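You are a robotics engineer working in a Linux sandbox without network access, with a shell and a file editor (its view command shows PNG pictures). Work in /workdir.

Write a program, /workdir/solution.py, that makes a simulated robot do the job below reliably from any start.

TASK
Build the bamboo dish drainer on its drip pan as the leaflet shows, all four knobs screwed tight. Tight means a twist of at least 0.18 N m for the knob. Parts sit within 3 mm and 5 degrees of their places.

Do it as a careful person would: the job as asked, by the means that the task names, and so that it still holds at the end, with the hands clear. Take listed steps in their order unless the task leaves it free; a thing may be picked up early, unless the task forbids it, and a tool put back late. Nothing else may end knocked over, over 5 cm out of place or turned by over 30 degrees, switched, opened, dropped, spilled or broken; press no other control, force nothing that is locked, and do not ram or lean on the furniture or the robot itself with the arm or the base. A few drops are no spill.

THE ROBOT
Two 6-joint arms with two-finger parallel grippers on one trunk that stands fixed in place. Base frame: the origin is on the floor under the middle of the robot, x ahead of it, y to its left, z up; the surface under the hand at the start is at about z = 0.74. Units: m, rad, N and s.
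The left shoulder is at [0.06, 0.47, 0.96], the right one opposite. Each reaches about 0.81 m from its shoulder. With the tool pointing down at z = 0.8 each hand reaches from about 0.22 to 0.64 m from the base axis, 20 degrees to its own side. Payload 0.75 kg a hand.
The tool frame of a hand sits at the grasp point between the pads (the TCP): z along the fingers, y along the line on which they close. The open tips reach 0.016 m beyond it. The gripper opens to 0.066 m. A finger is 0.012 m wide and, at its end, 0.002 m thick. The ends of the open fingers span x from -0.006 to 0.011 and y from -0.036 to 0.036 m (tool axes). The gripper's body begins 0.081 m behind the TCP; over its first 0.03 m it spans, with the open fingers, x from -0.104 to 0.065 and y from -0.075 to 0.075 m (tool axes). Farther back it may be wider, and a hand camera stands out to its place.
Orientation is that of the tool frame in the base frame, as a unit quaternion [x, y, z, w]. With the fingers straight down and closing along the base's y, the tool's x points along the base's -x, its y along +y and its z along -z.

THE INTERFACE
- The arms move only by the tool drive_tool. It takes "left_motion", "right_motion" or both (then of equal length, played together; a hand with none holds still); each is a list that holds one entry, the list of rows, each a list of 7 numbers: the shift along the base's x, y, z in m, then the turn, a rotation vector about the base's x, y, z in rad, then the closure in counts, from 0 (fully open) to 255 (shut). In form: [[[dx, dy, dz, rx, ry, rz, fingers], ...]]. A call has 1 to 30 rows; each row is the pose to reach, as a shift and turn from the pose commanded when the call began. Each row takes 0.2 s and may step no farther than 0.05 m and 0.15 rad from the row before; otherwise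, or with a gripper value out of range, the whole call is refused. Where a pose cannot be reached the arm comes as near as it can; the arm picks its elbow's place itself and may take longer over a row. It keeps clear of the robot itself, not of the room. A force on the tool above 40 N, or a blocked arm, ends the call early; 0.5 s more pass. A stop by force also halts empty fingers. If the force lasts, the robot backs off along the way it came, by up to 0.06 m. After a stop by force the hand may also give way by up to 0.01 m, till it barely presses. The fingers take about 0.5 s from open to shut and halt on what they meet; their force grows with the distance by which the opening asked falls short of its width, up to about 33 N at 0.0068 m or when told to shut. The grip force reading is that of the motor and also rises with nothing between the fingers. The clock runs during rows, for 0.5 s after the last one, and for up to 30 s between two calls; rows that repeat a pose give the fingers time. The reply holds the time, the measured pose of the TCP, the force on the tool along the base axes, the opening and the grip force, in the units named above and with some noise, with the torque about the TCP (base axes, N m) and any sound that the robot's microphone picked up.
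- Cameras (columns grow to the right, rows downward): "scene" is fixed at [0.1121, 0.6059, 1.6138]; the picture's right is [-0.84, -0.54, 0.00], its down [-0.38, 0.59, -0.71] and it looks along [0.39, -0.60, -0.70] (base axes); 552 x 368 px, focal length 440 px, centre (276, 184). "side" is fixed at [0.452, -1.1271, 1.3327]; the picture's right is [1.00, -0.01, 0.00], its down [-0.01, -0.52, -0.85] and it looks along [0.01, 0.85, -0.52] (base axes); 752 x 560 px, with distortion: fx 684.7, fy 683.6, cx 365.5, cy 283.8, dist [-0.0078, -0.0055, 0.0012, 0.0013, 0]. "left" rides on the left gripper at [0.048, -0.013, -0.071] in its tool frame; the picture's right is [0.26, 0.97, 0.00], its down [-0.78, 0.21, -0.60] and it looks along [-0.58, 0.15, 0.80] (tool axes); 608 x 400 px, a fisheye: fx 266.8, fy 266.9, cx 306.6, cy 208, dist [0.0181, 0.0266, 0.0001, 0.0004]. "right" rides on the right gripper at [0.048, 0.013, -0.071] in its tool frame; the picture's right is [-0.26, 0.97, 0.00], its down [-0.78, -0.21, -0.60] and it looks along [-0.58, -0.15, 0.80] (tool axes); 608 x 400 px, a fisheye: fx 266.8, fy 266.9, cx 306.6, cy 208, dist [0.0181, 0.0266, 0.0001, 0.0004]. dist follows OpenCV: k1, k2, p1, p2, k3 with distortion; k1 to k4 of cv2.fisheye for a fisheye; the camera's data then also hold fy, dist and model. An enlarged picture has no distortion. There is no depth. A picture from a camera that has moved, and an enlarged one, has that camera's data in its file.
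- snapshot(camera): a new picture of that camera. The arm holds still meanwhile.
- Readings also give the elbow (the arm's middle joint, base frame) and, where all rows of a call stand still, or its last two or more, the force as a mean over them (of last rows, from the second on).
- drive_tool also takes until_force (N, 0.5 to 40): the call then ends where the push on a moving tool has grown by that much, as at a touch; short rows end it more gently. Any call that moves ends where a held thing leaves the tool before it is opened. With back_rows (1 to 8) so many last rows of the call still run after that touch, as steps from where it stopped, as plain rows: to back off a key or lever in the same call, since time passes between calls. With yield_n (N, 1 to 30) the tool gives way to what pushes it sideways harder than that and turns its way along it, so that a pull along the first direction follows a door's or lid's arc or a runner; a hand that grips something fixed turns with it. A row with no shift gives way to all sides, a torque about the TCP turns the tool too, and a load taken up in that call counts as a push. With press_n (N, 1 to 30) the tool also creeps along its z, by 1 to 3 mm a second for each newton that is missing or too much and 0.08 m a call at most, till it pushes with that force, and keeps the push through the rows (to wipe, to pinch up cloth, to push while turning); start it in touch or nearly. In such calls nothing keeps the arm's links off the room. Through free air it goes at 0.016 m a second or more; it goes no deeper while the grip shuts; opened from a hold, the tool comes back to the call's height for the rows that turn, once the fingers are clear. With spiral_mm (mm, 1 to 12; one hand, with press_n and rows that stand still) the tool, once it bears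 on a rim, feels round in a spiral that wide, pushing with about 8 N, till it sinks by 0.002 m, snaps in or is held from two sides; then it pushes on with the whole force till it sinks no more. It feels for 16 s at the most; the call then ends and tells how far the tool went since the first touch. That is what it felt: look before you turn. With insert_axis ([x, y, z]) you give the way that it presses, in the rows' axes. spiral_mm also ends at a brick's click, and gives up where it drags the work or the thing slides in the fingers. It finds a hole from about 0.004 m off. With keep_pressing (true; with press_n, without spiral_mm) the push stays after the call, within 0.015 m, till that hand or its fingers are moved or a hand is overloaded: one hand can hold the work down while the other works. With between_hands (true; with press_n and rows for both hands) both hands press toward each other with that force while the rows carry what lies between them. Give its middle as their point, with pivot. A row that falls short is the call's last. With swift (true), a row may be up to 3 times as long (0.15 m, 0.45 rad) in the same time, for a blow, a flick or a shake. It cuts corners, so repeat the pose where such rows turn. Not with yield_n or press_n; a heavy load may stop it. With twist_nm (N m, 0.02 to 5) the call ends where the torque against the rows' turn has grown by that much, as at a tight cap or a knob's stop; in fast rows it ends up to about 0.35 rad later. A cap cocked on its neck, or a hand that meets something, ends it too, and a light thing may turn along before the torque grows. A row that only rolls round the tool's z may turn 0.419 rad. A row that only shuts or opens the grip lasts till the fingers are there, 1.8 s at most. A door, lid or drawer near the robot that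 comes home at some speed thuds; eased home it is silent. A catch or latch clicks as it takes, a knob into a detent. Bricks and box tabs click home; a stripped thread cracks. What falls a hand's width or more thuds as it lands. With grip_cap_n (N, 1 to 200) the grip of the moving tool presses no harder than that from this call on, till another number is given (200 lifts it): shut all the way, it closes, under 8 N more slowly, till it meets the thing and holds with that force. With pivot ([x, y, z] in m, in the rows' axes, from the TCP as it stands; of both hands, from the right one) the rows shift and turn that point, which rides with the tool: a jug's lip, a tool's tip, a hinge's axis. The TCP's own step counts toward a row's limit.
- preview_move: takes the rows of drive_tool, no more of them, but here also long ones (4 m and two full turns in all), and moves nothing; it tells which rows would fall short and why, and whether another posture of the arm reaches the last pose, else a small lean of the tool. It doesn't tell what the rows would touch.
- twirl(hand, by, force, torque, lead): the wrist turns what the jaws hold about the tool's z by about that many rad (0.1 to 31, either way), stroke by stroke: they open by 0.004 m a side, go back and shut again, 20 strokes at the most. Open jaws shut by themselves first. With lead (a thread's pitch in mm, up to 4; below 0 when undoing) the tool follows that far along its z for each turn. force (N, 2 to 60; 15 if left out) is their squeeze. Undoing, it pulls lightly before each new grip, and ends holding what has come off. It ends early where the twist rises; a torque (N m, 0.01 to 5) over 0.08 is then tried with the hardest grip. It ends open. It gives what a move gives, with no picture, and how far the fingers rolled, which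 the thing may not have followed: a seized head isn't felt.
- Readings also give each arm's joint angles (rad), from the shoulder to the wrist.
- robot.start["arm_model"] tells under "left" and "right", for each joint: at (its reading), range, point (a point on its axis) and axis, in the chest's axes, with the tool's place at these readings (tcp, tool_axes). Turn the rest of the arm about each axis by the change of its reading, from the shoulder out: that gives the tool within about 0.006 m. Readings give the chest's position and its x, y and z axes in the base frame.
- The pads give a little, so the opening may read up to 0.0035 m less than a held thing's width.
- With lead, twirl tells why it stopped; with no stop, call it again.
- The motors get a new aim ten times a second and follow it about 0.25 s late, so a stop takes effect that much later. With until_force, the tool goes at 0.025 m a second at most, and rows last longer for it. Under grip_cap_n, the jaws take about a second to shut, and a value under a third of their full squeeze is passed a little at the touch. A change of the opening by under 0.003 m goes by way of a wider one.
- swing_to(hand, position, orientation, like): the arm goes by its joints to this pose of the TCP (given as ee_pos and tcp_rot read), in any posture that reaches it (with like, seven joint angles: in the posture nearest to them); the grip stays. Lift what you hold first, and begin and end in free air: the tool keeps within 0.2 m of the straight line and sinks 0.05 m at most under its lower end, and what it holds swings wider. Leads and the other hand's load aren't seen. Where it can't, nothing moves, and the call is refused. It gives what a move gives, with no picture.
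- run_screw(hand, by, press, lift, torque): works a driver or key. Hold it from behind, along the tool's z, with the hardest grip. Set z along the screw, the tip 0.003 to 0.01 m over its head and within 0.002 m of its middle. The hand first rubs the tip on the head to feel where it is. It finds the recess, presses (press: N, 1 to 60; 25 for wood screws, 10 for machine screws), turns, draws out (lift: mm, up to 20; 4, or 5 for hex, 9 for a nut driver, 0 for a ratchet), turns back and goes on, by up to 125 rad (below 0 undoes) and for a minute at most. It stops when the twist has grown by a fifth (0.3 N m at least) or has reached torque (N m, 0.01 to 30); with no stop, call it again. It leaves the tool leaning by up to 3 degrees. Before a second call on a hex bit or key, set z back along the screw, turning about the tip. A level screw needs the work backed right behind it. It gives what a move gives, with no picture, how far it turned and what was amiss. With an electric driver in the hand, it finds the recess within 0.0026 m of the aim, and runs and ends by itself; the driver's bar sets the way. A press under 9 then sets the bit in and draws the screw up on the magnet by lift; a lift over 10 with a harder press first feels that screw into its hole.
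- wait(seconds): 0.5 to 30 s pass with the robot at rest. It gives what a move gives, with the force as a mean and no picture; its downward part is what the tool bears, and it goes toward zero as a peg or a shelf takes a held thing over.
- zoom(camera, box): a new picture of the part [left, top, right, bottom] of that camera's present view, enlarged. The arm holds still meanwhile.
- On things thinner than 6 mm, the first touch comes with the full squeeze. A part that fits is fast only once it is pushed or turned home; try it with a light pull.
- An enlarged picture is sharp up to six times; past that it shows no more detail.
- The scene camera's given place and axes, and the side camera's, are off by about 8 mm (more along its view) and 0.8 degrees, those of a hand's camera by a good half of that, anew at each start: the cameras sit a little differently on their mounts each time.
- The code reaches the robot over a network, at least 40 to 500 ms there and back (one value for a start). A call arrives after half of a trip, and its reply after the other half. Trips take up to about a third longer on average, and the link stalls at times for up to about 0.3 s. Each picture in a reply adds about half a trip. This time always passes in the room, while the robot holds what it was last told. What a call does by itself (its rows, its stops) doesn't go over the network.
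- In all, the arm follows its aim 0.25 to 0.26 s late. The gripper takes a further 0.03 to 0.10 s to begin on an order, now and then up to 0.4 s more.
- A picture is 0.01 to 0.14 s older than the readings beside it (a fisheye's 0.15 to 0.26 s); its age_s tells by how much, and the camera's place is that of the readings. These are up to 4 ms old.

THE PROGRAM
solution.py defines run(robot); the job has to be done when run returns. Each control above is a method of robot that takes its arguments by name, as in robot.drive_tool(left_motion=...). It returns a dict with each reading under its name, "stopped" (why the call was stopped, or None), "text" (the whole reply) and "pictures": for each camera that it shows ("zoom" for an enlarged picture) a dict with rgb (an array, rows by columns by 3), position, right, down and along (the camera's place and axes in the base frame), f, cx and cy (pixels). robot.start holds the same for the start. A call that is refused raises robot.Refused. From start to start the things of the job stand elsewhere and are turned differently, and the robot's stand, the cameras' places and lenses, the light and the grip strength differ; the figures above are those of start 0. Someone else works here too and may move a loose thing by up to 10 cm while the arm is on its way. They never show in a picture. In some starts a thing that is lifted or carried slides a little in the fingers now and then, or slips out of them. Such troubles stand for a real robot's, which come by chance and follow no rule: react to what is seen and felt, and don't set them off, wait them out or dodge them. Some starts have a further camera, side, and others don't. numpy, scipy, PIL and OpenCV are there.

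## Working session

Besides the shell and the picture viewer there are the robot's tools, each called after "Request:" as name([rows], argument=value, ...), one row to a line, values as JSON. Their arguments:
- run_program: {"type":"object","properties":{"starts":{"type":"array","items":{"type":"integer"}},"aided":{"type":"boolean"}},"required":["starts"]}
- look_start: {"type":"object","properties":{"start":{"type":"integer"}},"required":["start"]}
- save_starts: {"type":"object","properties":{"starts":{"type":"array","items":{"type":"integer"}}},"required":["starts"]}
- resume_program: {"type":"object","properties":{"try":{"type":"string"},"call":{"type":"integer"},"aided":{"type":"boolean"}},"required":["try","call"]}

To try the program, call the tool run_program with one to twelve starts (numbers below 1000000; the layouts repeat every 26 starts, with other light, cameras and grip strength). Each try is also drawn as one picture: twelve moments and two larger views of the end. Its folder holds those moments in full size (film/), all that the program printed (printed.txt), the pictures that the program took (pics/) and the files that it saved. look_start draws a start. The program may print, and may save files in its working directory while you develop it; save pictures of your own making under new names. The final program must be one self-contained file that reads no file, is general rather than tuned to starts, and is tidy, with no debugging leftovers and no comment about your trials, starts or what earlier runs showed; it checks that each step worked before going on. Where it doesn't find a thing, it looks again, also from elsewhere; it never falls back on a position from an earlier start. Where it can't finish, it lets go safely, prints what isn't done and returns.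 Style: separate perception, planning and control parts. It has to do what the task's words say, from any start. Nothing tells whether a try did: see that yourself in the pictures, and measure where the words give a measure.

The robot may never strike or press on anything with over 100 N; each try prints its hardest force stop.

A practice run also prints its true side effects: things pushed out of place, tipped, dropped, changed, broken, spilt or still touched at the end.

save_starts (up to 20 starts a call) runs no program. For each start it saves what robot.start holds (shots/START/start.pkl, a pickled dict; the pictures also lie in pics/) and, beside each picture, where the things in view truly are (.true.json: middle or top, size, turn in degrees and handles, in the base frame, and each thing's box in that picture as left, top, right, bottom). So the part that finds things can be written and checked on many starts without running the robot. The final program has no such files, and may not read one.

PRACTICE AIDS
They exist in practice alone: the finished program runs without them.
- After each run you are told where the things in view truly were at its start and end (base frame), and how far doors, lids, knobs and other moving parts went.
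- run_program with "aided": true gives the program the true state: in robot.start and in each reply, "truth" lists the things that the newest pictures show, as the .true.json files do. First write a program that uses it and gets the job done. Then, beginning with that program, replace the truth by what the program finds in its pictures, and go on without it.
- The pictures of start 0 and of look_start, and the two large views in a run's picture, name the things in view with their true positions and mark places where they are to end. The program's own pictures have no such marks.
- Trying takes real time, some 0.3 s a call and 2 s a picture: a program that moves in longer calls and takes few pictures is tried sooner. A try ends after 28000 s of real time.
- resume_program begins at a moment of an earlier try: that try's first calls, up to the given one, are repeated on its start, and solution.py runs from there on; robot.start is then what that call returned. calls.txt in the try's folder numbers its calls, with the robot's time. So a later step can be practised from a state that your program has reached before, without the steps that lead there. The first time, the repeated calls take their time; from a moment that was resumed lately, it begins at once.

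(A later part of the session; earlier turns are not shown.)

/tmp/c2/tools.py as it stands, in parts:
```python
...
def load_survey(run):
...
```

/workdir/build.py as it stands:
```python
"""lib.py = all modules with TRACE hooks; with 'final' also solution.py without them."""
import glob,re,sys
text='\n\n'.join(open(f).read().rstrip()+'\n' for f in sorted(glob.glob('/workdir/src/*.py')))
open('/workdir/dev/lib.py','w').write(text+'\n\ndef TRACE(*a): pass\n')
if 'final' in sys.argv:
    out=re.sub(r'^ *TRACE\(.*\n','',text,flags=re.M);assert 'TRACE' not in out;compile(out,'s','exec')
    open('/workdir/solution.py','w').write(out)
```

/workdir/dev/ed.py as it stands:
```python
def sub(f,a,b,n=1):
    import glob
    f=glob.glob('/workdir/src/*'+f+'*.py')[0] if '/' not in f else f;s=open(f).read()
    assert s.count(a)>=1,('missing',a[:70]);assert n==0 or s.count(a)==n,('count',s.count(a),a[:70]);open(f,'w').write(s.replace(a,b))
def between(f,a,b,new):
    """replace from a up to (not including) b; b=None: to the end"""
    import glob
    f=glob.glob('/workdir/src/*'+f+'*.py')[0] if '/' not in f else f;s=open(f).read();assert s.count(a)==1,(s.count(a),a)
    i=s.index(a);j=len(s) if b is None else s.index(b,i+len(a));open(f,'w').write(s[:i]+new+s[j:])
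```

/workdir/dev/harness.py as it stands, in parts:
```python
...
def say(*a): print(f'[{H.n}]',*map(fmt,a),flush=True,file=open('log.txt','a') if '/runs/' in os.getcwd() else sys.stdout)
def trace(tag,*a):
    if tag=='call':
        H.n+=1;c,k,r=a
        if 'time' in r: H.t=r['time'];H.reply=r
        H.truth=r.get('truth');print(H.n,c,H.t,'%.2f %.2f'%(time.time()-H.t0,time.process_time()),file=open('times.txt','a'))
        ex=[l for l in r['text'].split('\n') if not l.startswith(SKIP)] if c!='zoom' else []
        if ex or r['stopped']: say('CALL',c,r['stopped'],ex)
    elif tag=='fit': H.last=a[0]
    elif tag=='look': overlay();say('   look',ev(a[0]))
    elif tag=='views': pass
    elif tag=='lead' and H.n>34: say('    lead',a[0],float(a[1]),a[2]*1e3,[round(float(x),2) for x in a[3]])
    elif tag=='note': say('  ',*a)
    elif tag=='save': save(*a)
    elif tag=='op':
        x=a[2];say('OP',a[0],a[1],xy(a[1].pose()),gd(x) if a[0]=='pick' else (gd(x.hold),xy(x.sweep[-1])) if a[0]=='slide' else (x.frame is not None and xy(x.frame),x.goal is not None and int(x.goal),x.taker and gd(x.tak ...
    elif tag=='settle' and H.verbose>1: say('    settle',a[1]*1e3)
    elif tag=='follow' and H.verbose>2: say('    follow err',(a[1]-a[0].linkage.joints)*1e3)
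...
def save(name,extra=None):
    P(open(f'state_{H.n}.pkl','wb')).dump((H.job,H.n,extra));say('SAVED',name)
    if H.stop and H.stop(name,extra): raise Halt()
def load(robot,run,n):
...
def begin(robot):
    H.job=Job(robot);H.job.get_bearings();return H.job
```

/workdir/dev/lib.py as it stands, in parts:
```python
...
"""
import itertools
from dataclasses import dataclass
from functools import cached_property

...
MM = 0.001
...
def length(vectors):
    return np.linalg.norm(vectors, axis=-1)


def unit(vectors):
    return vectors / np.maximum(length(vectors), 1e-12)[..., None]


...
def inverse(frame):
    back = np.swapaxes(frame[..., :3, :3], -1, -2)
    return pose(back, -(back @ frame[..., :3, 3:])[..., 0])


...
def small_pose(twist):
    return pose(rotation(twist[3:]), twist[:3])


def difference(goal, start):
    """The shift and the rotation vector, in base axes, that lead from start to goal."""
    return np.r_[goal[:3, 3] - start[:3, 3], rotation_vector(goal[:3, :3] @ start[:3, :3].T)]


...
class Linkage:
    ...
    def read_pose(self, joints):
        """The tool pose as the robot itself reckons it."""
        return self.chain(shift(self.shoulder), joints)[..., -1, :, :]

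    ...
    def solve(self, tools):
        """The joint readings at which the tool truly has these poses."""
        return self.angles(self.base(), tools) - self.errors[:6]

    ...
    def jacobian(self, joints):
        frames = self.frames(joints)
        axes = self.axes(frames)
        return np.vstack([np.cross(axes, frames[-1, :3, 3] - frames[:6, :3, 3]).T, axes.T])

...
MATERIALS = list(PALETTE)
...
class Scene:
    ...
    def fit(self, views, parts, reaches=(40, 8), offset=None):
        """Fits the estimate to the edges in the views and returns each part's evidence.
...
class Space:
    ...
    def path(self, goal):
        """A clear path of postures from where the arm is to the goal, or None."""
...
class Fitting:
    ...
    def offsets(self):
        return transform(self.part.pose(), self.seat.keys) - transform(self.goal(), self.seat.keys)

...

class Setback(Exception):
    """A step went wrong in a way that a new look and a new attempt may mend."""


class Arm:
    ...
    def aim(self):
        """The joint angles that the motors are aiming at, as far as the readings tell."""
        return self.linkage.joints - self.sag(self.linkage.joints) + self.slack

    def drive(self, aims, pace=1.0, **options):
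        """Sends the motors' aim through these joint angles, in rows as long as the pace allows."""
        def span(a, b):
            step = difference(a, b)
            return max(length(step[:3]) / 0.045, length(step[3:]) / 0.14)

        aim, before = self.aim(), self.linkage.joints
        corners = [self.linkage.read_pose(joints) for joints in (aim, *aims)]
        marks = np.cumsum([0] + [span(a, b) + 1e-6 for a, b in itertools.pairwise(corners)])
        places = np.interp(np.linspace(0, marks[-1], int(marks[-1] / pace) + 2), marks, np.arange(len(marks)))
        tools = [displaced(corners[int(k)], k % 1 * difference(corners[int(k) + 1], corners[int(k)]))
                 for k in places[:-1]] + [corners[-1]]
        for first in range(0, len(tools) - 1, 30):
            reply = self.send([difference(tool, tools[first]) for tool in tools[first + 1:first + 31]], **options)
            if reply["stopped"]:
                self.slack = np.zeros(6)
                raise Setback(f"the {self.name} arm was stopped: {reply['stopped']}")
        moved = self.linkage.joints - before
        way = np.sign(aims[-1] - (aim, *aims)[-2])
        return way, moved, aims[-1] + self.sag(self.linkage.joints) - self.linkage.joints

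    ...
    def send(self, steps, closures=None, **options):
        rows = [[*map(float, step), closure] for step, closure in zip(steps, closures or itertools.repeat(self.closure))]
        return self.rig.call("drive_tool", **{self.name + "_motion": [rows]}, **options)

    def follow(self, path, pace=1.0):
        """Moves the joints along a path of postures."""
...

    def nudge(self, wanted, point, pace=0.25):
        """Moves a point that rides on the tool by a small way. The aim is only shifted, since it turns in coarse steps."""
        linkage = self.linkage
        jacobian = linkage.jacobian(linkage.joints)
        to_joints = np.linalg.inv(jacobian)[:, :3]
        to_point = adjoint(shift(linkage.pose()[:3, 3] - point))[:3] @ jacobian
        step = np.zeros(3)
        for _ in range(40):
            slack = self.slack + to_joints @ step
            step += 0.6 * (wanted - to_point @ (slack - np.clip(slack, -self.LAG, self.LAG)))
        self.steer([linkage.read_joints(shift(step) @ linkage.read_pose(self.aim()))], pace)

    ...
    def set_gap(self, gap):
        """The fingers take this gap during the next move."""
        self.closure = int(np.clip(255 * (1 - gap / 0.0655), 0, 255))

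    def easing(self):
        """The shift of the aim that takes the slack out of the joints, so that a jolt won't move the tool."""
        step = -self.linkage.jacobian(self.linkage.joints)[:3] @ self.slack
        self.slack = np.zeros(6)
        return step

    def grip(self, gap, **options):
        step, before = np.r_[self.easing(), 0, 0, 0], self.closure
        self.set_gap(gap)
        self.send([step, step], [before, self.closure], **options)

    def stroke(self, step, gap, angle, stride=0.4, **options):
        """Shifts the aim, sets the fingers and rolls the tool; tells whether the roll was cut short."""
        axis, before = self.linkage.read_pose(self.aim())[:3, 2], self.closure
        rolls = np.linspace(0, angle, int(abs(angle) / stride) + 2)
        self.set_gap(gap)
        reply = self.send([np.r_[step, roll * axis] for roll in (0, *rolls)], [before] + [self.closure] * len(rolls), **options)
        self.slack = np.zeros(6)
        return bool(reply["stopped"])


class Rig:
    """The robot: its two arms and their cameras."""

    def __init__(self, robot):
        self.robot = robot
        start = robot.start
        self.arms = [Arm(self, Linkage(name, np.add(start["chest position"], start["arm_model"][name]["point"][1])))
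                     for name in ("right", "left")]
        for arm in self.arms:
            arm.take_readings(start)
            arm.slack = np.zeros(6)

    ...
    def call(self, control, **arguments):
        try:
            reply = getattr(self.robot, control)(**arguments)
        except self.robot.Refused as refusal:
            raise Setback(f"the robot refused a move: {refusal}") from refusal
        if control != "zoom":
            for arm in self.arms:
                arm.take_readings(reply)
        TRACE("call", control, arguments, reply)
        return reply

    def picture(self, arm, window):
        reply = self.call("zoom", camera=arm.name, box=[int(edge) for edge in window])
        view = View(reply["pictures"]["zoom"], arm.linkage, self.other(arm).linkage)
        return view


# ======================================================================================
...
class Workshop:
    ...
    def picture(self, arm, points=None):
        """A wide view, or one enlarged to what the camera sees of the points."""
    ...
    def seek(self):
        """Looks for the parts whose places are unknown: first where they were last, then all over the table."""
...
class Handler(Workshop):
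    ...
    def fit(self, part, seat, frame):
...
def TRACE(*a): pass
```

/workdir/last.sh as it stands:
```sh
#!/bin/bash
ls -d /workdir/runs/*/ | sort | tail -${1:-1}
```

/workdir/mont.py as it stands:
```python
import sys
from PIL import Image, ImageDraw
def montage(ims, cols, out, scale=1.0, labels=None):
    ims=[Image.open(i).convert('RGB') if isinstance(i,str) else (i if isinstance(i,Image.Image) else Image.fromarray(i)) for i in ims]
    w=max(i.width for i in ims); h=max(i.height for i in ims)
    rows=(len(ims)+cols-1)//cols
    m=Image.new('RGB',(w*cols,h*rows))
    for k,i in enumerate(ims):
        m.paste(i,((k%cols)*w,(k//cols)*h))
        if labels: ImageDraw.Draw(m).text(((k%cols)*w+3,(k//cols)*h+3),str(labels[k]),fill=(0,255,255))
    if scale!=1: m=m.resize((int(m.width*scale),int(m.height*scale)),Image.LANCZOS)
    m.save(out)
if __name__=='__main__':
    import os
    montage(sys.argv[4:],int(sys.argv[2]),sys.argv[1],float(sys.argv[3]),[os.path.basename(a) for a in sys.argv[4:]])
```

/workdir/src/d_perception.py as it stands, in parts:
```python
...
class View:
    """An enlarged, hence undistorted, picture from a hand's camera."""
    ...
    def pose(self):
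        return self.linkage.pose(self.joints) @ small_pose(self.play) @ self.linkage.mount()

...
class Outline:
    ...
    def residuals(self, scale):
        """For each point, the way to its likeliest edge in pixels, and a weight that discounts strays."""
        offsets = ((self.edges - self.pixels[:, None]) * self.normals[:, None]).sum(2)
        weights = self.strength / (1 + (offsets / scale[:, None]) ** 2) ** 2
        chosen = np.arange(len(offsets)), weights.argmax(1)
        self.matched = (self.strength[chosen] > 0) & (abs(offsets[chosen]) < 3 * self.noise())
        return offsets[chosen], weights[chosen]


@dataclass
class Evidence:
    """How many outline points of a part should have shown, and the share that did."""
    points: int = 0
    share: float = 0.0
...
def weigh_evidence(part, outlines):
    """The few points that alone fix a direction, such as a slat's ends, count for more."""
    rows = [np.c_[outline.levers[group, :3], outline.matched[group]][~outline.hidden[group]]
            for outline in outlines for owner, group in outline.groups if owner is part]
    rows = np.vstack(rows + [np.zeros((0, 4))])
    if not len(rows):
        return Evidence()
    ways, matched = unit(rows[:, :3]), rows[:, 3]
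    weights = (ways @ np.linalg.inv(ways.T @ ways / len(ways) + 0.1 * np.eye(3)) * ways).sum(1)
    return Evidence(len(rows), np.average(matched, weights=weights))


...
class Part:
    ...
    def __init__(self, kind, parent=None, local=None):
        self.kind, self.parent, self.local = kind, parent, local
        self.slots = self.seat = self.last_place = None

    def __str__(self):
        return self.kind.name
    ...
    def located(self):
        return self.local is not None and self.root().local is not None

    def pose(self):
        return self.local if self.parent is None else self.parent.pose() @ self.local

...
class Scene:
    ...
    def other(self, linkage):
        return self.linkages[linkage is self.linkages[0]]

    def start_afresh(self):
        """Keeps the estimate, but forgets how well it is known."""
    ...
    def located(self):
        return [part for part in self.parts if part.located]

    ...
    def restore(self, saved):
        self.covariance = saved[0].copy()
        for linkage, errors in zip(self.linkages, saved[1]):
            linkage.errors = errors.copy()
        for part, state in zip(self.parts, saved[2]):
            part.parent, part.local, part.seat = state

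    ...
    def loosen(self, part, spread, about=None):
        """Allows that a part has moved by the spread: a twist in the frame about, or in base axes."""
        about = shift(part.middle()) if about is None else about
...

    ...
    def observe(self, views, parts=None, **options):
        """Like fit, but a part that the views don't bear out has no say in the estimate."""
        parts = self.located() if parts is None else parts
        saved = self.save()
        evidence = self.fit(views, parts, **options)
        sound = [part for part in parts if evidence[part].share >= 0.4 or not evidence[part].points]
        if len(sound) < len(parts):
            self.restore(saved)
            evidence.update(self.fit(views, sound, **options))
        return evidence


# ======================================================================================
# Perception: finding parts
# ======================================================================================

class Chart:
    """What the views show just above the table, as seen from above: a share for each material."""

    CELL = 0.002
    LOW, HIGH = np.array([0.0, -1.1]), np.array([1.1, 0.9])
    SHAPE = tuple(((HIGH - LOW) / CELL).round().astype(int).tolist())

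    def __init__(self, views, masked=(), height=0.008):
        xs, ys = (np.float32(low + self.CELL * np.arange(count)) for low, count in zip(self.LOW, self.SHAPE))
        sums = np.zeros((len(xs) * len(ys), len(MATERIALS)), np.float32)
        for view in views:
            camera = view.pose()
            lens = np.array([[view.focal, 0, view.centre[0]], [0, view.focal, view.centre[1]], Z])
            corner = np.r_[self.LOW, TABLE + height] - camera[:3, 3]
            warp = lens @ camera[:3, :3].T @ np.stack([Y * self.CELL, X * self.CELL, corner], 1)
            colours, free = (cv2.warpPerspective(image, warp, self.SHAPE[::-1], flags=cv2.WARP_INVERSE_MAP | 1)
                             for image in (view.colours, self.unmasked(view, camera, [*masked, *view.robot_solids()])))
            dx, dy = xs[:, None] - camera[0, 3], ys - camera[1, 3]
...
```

```bash
cd /workdir/dev && for d in ../runs/010_start{1,5,0,9} ../runs/023_start{10,11,12,13,14}; do echo -n "$d: "; python3 - $d <<'E'
import sys,json,glob,re
d=sys.argv[1];J=[json.load(open(f)) for f in sorted(glob.glob(d+'/pics/*_zoom.json'))]
L=open(d+'/calls.txt').read().split('\n')
print([j.get('age_s') for j in J[:2]+J[8:10]],[l[:24] for l in L[1:6]])
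E
done
cat > c5.py <<'E'
from tools import *
n=int(sys.argv[1]);run=[r for r in glob.glob(f'/workdir/runs/0*_start{n}') if r.split('/')[-1][:3] in('010','023','024')][0]
s,V=load_survey(run);E,P,*_=pickle.load(open(f'maps/{n}.pkl','rb'))
for l,e in zip(s.linkages,E): l.errors=e
for p,l in zip(s.parts,P): p.local=l
View.PLAY=View.PLAY*10;s.start_afresh();off=np.zeros(len(s.covariance))
for l in s.linkages: off[l.slots]=l.errors
e=s.fit(V,s.located(),(20,10,10,5),offset=off);print(np.mean([v.share for v in e.values()]))
for l in s.linkages: print(l.errors*1e3)
for a,v in zip([V[0]]+V,V): print((v.play*1e3).round(1),(v.joints-a.joints).round(1))
E
timeout 100 python3 c5.py 12
```

```text
../runs/010_start1: [0.172, 0.165, 0.23, 0.236] ['2 3.7 s swing_to', '3 5.4 s swing_to', '4 5.5 s zoom', '5 6.8 s swing_to', '6 7.0 s zoom']
../runs/010_start5: [0.197, 0.203, 0.193, 0.189] ['2 3.9 s swing_to', '3 5.5 s swing_to', '4 5.6 s zoom', '5 6.9 s swing_to', '6 7.0 s zoom']
../runs/010_start0: [0.216, 0.211, 0.191, 0.173] ['2 3.8 s swing_to', '3 5.7 s swing_to', '4 6.0 s zoom', '5 7.8 s swing_to', '6 8.1 s zoom']
../runs/010_start9: [0.18, 0.19, 0.245, 0.222] ['2 3.5 s swing_to', '3 5.2 s swing_to', '4 5.3 s zoom', '5 6.7 s swing_to', '6 6.7 s zoom']
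../runs/023_start10: [0.203, 0.213, 0.162, 0.169] ['2 7.9 s drive_tool', '3 8.0 s zoom', '4 10.1 s drive_tool', '5 10.2 s zoom', '6 12.4 s drive_tool']
../runs/023_start11: [0.183, 0.197, 0.224, 0.229] ['2 7.8 s drive_tool', '3 8.0 s zoom', '4 10.0 s drive_tool', '5 10.2 s zoom', '6 12.6 s drive_tool']
../runs/023_start12: [0.221, 0.229, 0.219, 0.226] ['2 7.9 s drive_tool', '3 8.0 s zoom', '4 10.0 s drive_tool', '5 10.1 s zoom', '6 12.1 s drive_tool']
../runs/023_start13: [0.25, 0.224, 0.249, 0.247] ['2 7.8 s drive_tool', '3 7.9 s zoom', '4 10.1 s drive_tool', '5 10.2 s zoom', '6 12.3 s drive_tool']
../runs/023_start14: [0.157, 0.157, 0.167, 0.191] ['2 7.2 s drive_tool', '3 7.3 s zoom', '4 9.2 s drive_tool', '5 9.3 s zoom', '6 11.4 s drive_tool']
0.9140115075568577
[  7.314 -18.55   20.039 -19.189  34.933 -42.039   0.017   4.187  -0.379  -3.166   3.552   0.     -0.361  -0.072   1.076   2.199   5.398   3.52 ]
[ 14.436  -7.64    8.328 -41.206  55.64  -22.858   0.907  -1.747  -1.459   2.739   1.387   0.001  -0.903   0.406   1.92   -0.454  -3.632  -2.905]
[ -1.3  -1.   -1.2   5.9  -8.  -21.5] [0. 0. 0. 0. 0. 0.]
[ 0.4 -0.8  0.6  2.4  2.7 -6.2] [ 0.4  0.1  0.2  0.9 -0.3 -1.2]
[ -0.6   3.1   2.4 -20.5   7.3  19.7] [ 0.3 -0.2 -0.1 -0.5  0.5 -0. ]
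[  3.8   0.    1.2   5.6   0.8 -17.1] [-1.4  0.1 -0.1  0.1  0.2 -0.4]
[ -4.2  -5.6  -3.6 -10.  -10.4  18.9] [ 1.1  0.2 -0.3 -0.1  0.1 -0.3]
[ 4.3  2.9  3.7 -6.5 -1.5 -3.4] [-0.1  0.  -0.2 -0.4  0.5 -0.7]
[-2.8  1.  -2.   6.9 16.8  3.5] [-0.9 -0.3  0.7  0.2 -0.1 -1.2]
[ 0.3  0.1 -0.8 -2.8 -6.6  4.9] [ 1.1 -0.3  0.5 -0.9 -1.  -1. ]
[-1.6 -2.3 -1.7 -7.  -5.9 19.9] [-0.6  0.4 -0.7  0.3  0.2 -0.4]
[ 0.7  0.5 -0.7 -2.7 -3.8 14.4] [-0.4  0.1  0.2 -0.9 -0.3  1.2]
[ -2.1  -2.3   1.3  17.2   7.1 -20.5] [-0.3 -0.2 -0.1  0.5  0.5  0. ]
[ 6.1  3.2  2.2 -7.8  6.1 15.9] [ 0.9  0.1 -0.1 -0.1  0.2  0.4]
[-2.5  4.9 -1.9  4.2 -4.4 -6.4] [-0.6  0.2 -0.3  0.1  0.1  0.3]
[ 0.2 -3.4  5.1 14.6 -6.4 -8.8] [ 0.1 -0.  -0.2  0.4  0.5  0.7]
[ -2.9   0.9  -3.6 -13.   10.7  -0.9] [ 0.5 -0.3  0.7 -0.1 -0.2  1.2]
[  1.3  -1.7  -0.3   6.5  -7.9 -14.2] [-0.7 -0.3  0.5  0.8 -1.   1. ]
```

```bash
cd /workdir/dev && pkill -f c2.py; pkill xargs; cat > c5.py <<'E'
from tools import *
n=int(sys.argv[1]);run=[r for r in glob.glob(f'/workdir/runs/0*_start{n}') if r.split('/')[-1][:3] in('010','023','024')][0]
s,V=load_survey(run);E,P,*_=pickle.load(open(f'maps/{n}.pkl','rb'))
for l,e in zip(s.linkages,E): l.errors=e
for p,l in zip(s.parts,P): p.local=l
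View.PLAY=View.PLAY*10;s.start_afresh();off=np.zeros(len(s.covariance))
for l in s.linkages: off[l.slots]=l.errors
e=s.fit(V,s.located(),(20,10,5),offset=off)
R=[]
for a,v in zip([V[0]]+V,V):
    T=v.linkage.pose(v.joints);d=difference(T@small_pose(v.play),T);J=v.linkage.jacobian(v.joints)
    W=np.r_[[1/.0005]*3,[1/.002]*3];dq=np.linalg.lstsq(np.vstack([J*W[:,None],np.eye(6)/.03]),np.r_[d*W,np.zeros(6)],rcond=None)[0]
    R.append(np.r_[dq*1e3,v.joints-a.joints])
R=np.array(R)
if len(sys.argv)>2: print(R.round(1))
R=np.delete(R,[0,8],0)
print(n,'%.2f'%np.mean([v.share for v in e.values()]),'rms',R[:,:6].std(0).round(1),'sign',np.array([np.polyfit(np.sign(R[:,6+j]),R[:,j],1)[0] for j in range(6)]).round(1))
E
timeout 100 python3 c5.py 12 v; seq 0 25 | xargs -n1 -P2 timeout 100 python3 c5.py
```

```text
[[ -0.3  -2.1  -1.2   0.1  13.3 -21.4   0.    0.    0.    0.    0.    0. ]
 [  1.1   1.4   0.    7.7   1.5 -13.1   0.4   0.1   0.2   0.9  -0.3  -1.2]
 [ -1.9   4.2   6.4  21.1 -26.   -0.4   0.3  -0.2  -0.1  -0.5   0.5  -0. ]
 [ 10.4  -1.7  -2.1  -4.4   1.6  -4.4  -1.4   0.1  -0.1   0.1   0.2  -0.4]
 [-16.7 -13.8  24.4   6.1 -14.3  -3.    1.1   0.2  -0.3  -0.1   0.1  -0.3]
 [  4.5 -17.   35.3   6.7 -19.6  -1.9  -0.1   0.   -0.2  -0.4   0.5  -0.7]
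 [ 16.5  -1.6 -12.2 -12.9   7.1  23.9  -0.9  -0.3   0.7   0.2  -0.1  -1.2]
 [ -0.1  -0.4  -5.9  13.7  11.6  -8.9   1.1  -0.3   0.5  -0.9  -1.   -1. ]
 [ 10.   -0.9  -3.7 -10.1  15.3  34.9  -0.6   0.4  -0.7   0.3   0.2  -0.4]
 [ -1.1  -2.6  -1.9  18.9   3.   -5.3  -0.4   0.1   0.2  -0.9  -0.3   1.2]
 [  5.6   1.3   9.7 -19.9 -21.1   2.   -0.3  -0.2  -0.1   0.5   0.5   0. ]
 [-13.6  -7.9   8.5  -1.6   1.    6.4   0.9   0.1  -0.1  -0.1   0.2   0.4]
 [ 10.8 -10.1  21.1  -3.6  -8.5   9.9  -0.6   0.2  -0.3   0.1   0.1   0.3]
 [ -3.8  -6.1  24.4 -14.5 -25.   -9.1   0.1  -0.   -0.2   0.4   0.5   0.7]
 [-10.1   0.2 -17.8  11.6   5.1 -17.2   0.5  -0.3   0.7  -0.1  -0.2   1.2]
 [  7.3   1.6  -7.8 -16.3  12.6   7.8  -0.7  -0.3   0.5   0.8  -1.    1. ]]
12 0.91 rms [ 9.2  6.1 15.1 12.9 13.2 10.2] sign [ -7.1  -3.6 -11.8 -10.  -10.4   0.2]
1 0.88 rms [ 2.7  3.   5.  10.1  6.2  6. ] sign [-1.  -0.9 -1.9 -4.5 -2.2 -0.8]
0 0.92 rms [1.9 1.5 1.8 3.3 2.  3.2] sign [-0.2 -0.5  0.  -0.2  0.5  0.3]
3 0.93 rms [1.3 2.8 2.  4.5 2.5 4.3] sign [-0.3 -0.6  0.  -1.8  0.8 -1.3]
2 0.93 rms [2.3 2.4 2.9 3.8 4.  6.1] sign [ 0.1 -0.2 -0.2  2.1  1.4 -3.5]
4 0.94 rms [ 2.4  3.4  4.   8.5  4.5 10.5] sign [ 0.1 -0.8 -1.1 -3.2 -2.6 -4.9]
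5 0.91 rms [ 2.   4.   4.4 11.1  5.6  8.6] sign [-0.9 -1.3 -3.1 -6.2 -4.2 -2.7]
6 0.91 rms [1.8 2.7 3.2 5.8 3.2 6.9] sign [-0.  -0.2  1.6  2.3  1.9 -3.4]
7 0.93 rms [1.9 2.5 2.9 5.8 3.6 6.3] sign [-0.1 -0.6 -2.3 -2.7 -2.4 -3.7]
8 0.92 rms [2.4 1.9 3.1 4.8 3.5 5.7] sign [-0.7 -0.1  2.   2.2 -0.3 -1.1]
9 0.94 rms [2.5 2.5 3.7 9.4 5.4 9.4] sign [-1.1 -1.6 -1.2 -5.5 -4.6 -2.5]
10 0.92 rms [2.5 2.2 4.6 5.7 6.  4.5] sign [-1.  -0.2 -2.  -2.9 -3.   1.6]
11 0.92 rms [1.8 2.  3.5 4.  4.5 5.1] sign [ 0.3  0.6 -1.3 -0.3 -2.4 -1.5]
12 0.91 rms [ 9.2  6.1 15.1 12.9 13.2 10.2] sign [ -7.1  -3.6 -11.8 -10.  -10.4   0.2]
13 0.93 rms [ 4.7  5.1 10.6  9.8  9.1  7.7] sign [-3.6 -2.2 -8.2 -6.5 -6.1 -1.7]
14 0.92 rms [2.2 2.  4.5 7.  5.9 3.3] sign [-0.4 -1.1 -3.4 -5.1 -5.1 -0.9]
15 0.92 rms [2.8 2.2 4.5 5.1 4.9 6.1] sign [-1.8 -1.5 -3.  -1.8 -3.5 -3. ]
16 0.91 rms [1.7 2.3 3.4 3.8 3.3 3.9] sign [-0.7 -0.4 -0.5 -2.  -0.5  0.1]
17 0.93 rms [2.2 2.2 2.8 5.5 3.2 5.9] sign [ 0.3  0.  -1.6 -0.3 -1.6 -0.2]
18 0.92 rms [1.  2.4 3.  3.4 3.5 3.4] sign [-0.1  0.3 -2.  -1.7 -2.   0.6]
19 0.89 rms [ 4.2  4.7 10.3  9.2 11.1  5.6] sign [-2.9 -1.6 -8.1 -5.5 -8.7 -1.1]
20 0.92 rms [2.  2.3 3.4 6.  4.5 5.2] sign [ 0.4 -0.1 -1.5 -1.  -1.2  0.5]
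21 0.91 rms [1.8 2.4 2.9 4.4 4.5 4.8] sign [-1.  -0.2  0.3 -1.3 -2.3  0.2]
22 0.88 rms [2.2 3.2 4.3 3.5 3.6 5.1] sign [-0.1 -0.2  1.5  0.4  0.1 -2.2]
23 0.92 rms [2.3 2.3 2.8 2.8 2.3 3.6] sign [-0.1  0.9 -1.  -1.1 -0.4  1.5]
24 0.92 rms [ 4.7  2.8  6.3 11.3  7.4  6.3] sign [-3.4 -1.2 -4.4 -7.9 -4.8 -1.2]
25 0.90 rms [3.2 3.9 4.7 6.1 3.8 7.8] sign [-0.6  0.5 -0.1  0.2  1.   0.1]
```

```bash
cd /workdir && python3 - <<'E'
import sys;sys.path.insert(0,'dev')
from ed import *
sub('a_','import itertools\n','import itertools\nimport time\n')
# ---- control
sub('g_','''                 for k in places[:-1]] + [corners[-1]]''','''                 for k in places[:-1]] + 2 * [corners[-1]]''')
sub('g_','''    def picture(self, arm, window):
        reply = self.call("zoom", camera=arm.name, box=[int(edge) for edge in window])
        view = View(reply["pictures"]["zoom"], arm.linkage, self.other(arm).linkage)
        return view
''','''    def picture(self, arm, window):
        """A picture is older than its readings, so it is put off until the arms have been at rest that long."""
        time.sleep(self.PICTURE_AGE * self.has_moved)
        reply = self.call("zoom", camera=arm.name, box=[int(edge) for edge in window])
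        return View(reply["pictures"]["zoom"], arm.linkage, self.other(arm).linkage)
''')
sub('g_','''    def __init__(self, robot):
        self.robot = robot
''','''    PICTURE_AGE = 0.26

    def __init__(self, robot):
        self.robot, self.has_moved = robot, False
''')
sub('g_','''        if control != "zoom":
''','''        self.has_moved = control != "zoom"
        if self.has_moved:
''')
sub('g_','''    def nudge(self, wanted''','''    def drag(self, tools):
        """Pulls something over the table through these poses. The arm trails, so the aim leads and at last gives way again."""
        self.follow(self.linkage.solve(tools), 0.25)
        leads = []
        while True:
            behind = difference(tools[-1], self.linkage.pose()) * (1, 1, 0, 0, 0, 0)
            leads.append(behind)
            TRACE("note", "behind", behind[:2] / MM, self.force, self.twist, self.linkage.gap)
            if length(behind) < 0.003 or len(leads) > 3 or length(sum(leads)) > 0.05:
                break
            self.send(np.linspace(0, behind, 4)[1:])
        self.send(np.linspace(0, -sum(leads), 4)[1:])

    def nudge(self, wanted''')
sub('g_','''        self.set_gap(gap)
        self.send([step, step], [before, self.closure], **options)
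''','''        self.set_gap(gap)
        self.send([step, step], [before, self.closure], grip_cap_n=squeeze)
''')
sub('g_','def grip(self, gap, **options):','def grip(self, gap, squeeze=FULL_SQUEEZE):')
between('g_','    def stroke(','class Rig','''    def stroke(self, gap, angle, rise=0.0, stride=0.4, squeeze=FULL_SQUEEZE, **options):
        """Shifts the aim up or down, sets the fingers and rolls the tool; tells whether the roll was cut short."""
        axis, before = self.linkage.read_pose(self.aim())[:3, 2], self.closure
        step, rolls = self.easing() + rise * Z, np.linspace(0, angle, int(abs(angle) / stride) + 2)
        self.set_gap(gap)
        reply = self.send([np.r_[step, roll * axis] for roll in (0, *rolls)], [before] + [self.closure] * len(rolls),
                          grip_cap_n=squeeze, **options)
        self.slack = np.zeros(6)
        return bool(reply["stopped"])


''')
sub('g_','''class Setback''','''FULL_SQUEEZE = 200


class Setback''')
# ---- perception
sub('d_','''    rows = [np.c_[outline.levers[group, :3], outline.matched[group]][~outline.hidden[group]]
            for outline in outlines for owner, group in outline.groups if owner is part]
    rows = np.vstack(rows + [np.zeros((0, 4))])
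    if not len(rows):
        return Evidence()
    ways, matched = unit(rows[:, :3]), rows[:, 3]
    weights = (ways @ np.linalg.inv(ways.T @ ways / len(ways) + 0.1 * np.eye(3)) * ways).sum(1)
    return Evidence(len(rows), np.average(matched, weights=weights))
''','''    rows = [np.c_[outline.levers[:, :3], outline.matched, outline.telling()][group]
            for outline in outlines for owner, group in outline.groups if owner is part]
    rows = np.vstack(rows + [np.zeros((0, 5))])
    ways, matched, telling = unit(rows[:, :3]), rows[:, 3], rows[:, 4]
    if not telling.any():
        return Evidence()
    weights = (ways @ np.linalg.inv(ways.T @ ways / len(ways) + 0.1 * np.eye(3)) * ways).sum(1)
    return Evidence(int(telling.sum()), np.average(matched, weights=weights * telling))


def pooled(items):
    points = sum(item.points for item in items)
    return Evidence(points, sum(item.points * item.share for item in items) / max(points, 1))
''')
sub('d_','''        return offsets[chosen], weights[chosen]
''','''        return offsets[chosen], weights[chosen]

    def telling(self):
        """How much each point counts as evidence. A knob's edge is easily lost in its own shadow on a rail."""
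        faint = (self.inside == MATERIALS.index("knob")) & (self.rows[:, 8] == MATERIALS.index("rail"))
        return np.where(faint & ~self.matched, 0.25, 1.0) * ~self.hidden
''')
sub('d_','''        self.slots = self.seat = self.last_place = None
''','''        self.slots = self.seat = self.last_place = None
        self.tight = False
''')
sub('d_','''            evidence.update(self.fit(views, sound, **options))
        return evidence
''','''            evidence.update(self.fit(views, sound, **options))
        return evidence

    def recapture(self, part, views, spread, about, share):
        """Seeks a better fit than this share for a part, and what rides on it, from guesses spread about its pose."""
        saved, members = self.save(), self.group(part) or [part]
        carry = inverse(part.pose()) @ about
        guesses = [size * axis for size in (1, -1, 2, -2) for axis in np.diag(spread)
                   if axis @ (1, 1, 1, 0.04, 0.04, 0.04) > 0.004]
        best = None
        for guess in [0 * spread] + guesses:
            part.local = part.local @ carry @ small_pose(guess) @ inverse(carry)
            self.loosen(part, spread / 2, about)
            evidence = pooled(self.fit(views, members, (100, 30, 8)).values())
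            TRACE("note", "recapture", part, guess / MM, evidence.points, evidence.share)
            if evidence.confirms and evidence.share > share:
                share, best = evidence.share, part.local
            self.restore(saved)
            if share > 0.78:
                break
        if best is not None:
            part.local = best
            self.loosen(part, spread / 4, about)
        return best is not None
''')
E
python3 build.py
cat > solution.py <<'E'
import sys; sys.path.insert(0,'/workdir/dev')
from harness import *
def run(robot):
    job=begin(robot);s=job.scene
    say('missing',[str(p) for p in s.parts if not p.located],s.table.round(3))
    job.hands.seek()
    n=int(os.getcwd().split('start')[-1])
    pickle.dump(([l.errors for l in s.linkages],[p.local for p in s.parts],s.table,[(x.corners/MM,x.material,F) for x,F in s.fixtures]),open(f'/workdir/dev/maps/{n}.pkl','wb'))
E
sed -i "s/    elif tag=='views': pass/    elif tag=='views': pass\n    elif tag=='alone': say('alone',len(a[0]),float(np.mean(a[0])))\n    elif tag=='calibrated': say('calibrated',float(np.mean([e.share for e in a[0].values()])))/" dev/harness.py
```

```text
(no output)
```

Request:
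run_program(starts=[12], aided=true)

```text
start 12: the program ran to its end; ended at 58 s after 34 calls; force stops 0; side effects: none; picture: runs/025_start12/film.png
truly, at the start (base frame, m): drip pan middle [0.55, -0.215, 0.753], turned -88.0 degrees; end frame middle [0.595, -0.441, 0.75], turned -95.0 degrees; end frame middle [0.641, -0.625, 0.75], turned -106.0 degrees; slat middle [0.567, -0.038, 0.748], turned -3.0 degrees; slat middle [0.51, 0.006, 0.748], turned 4.0 degrees; slat middle [0.638, 0.194, 0.748], turned 171.0 degrees; slat middle [0.533, 0.112, 0.748], turned 1.0 degrees; slat middle [0.55, 0.146, 0.748], turned 0.0 degrees; four-peg rail middle [0.48, 0.307, 0.747], turned -7.0 degrees; long peg middle [0.44, -0.408, 0.803], turned -101.0 degrees; long peg middle [0.432, -0.449, 0.803], turned -101.0 degrees; long peg middle [0.424, -0.49, 0.803], turned -101.0 degrees; long peg middle [0.416, -0.531, 0.803], turned -101.0 degrees; three-peg rail middle [0.364, -0.17, 0.747], turned -80.0 degrees; short peg middle [0.395, -0.42, 0.786], turned -101.0 degrees; short peg middle [0.387, -0.461, 0.786], turned -101.0 degrees
truly, at the end (base frame, m): drip pan middle [0.55, -0.215, 0.753], turned -88.0 degrees; end frame middle [0.595, -0.441, 0.75], turned -95.0 degrees; end frame middle [0.641, -0.625, 0.75], turned -106.0 degrees; slat middle [0.567, -0.038, 0.748], turned -3.0 degrees; slat middle [0.51, 0.006, 0.748], turned 4.0 degrees; slat middle [0.638, 0.194, 0.748], turned 171.0 degrees; slat middle [0.533, 0.112, 0.748], turned 1.0 degrees; slat middle [0.55, 0.146, 0.748], turned 0.0 degrees; four-peg rail middle [0.48, 0.307, 0.747], turned -7.0 degrees; long peg middle [0.44, -0.408, 0.803], turned -101.0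 degrees; long peg middle [0.432, -0.449, 0.803], turned -101.0 degrees; long peg middle [0.424, -0.49, 0.803], turned -101.0 degrees; long peg middle [0.416, -0.531, 0.803], turned -101.0 degrees; three-peg rail middle [0.364, -0.17, 0.747], turned -80.0 degrees; short peg middle [0.395, -0.42, 0.786], turned -101.0 degrees; short peg middle [0.387, -0.461, 0.786], turned -101.0 degrees
```

```bash
cd /workdir && cat $(./last.sh)log.txt; cd dev; sed -i "s/in('010','023','024')\]\[0\]/in('010','023','024','025')];run=max(run)/" c5.py c2.py c3.py; timeout 100 python3 c5.py 12
```

```text
[34] alone 14 0.866
[34] alone 12 0.9177
[34] calibrated 0.9132
[34] missing [] [0.3 -0.8 0.7 0.5]
12 0.92 rms [2.5 2.8 2.9 5.5 2.6 7.1] sign [-1.1 -0.5 -1.4 -2.2 -0.9 -0.1]
```

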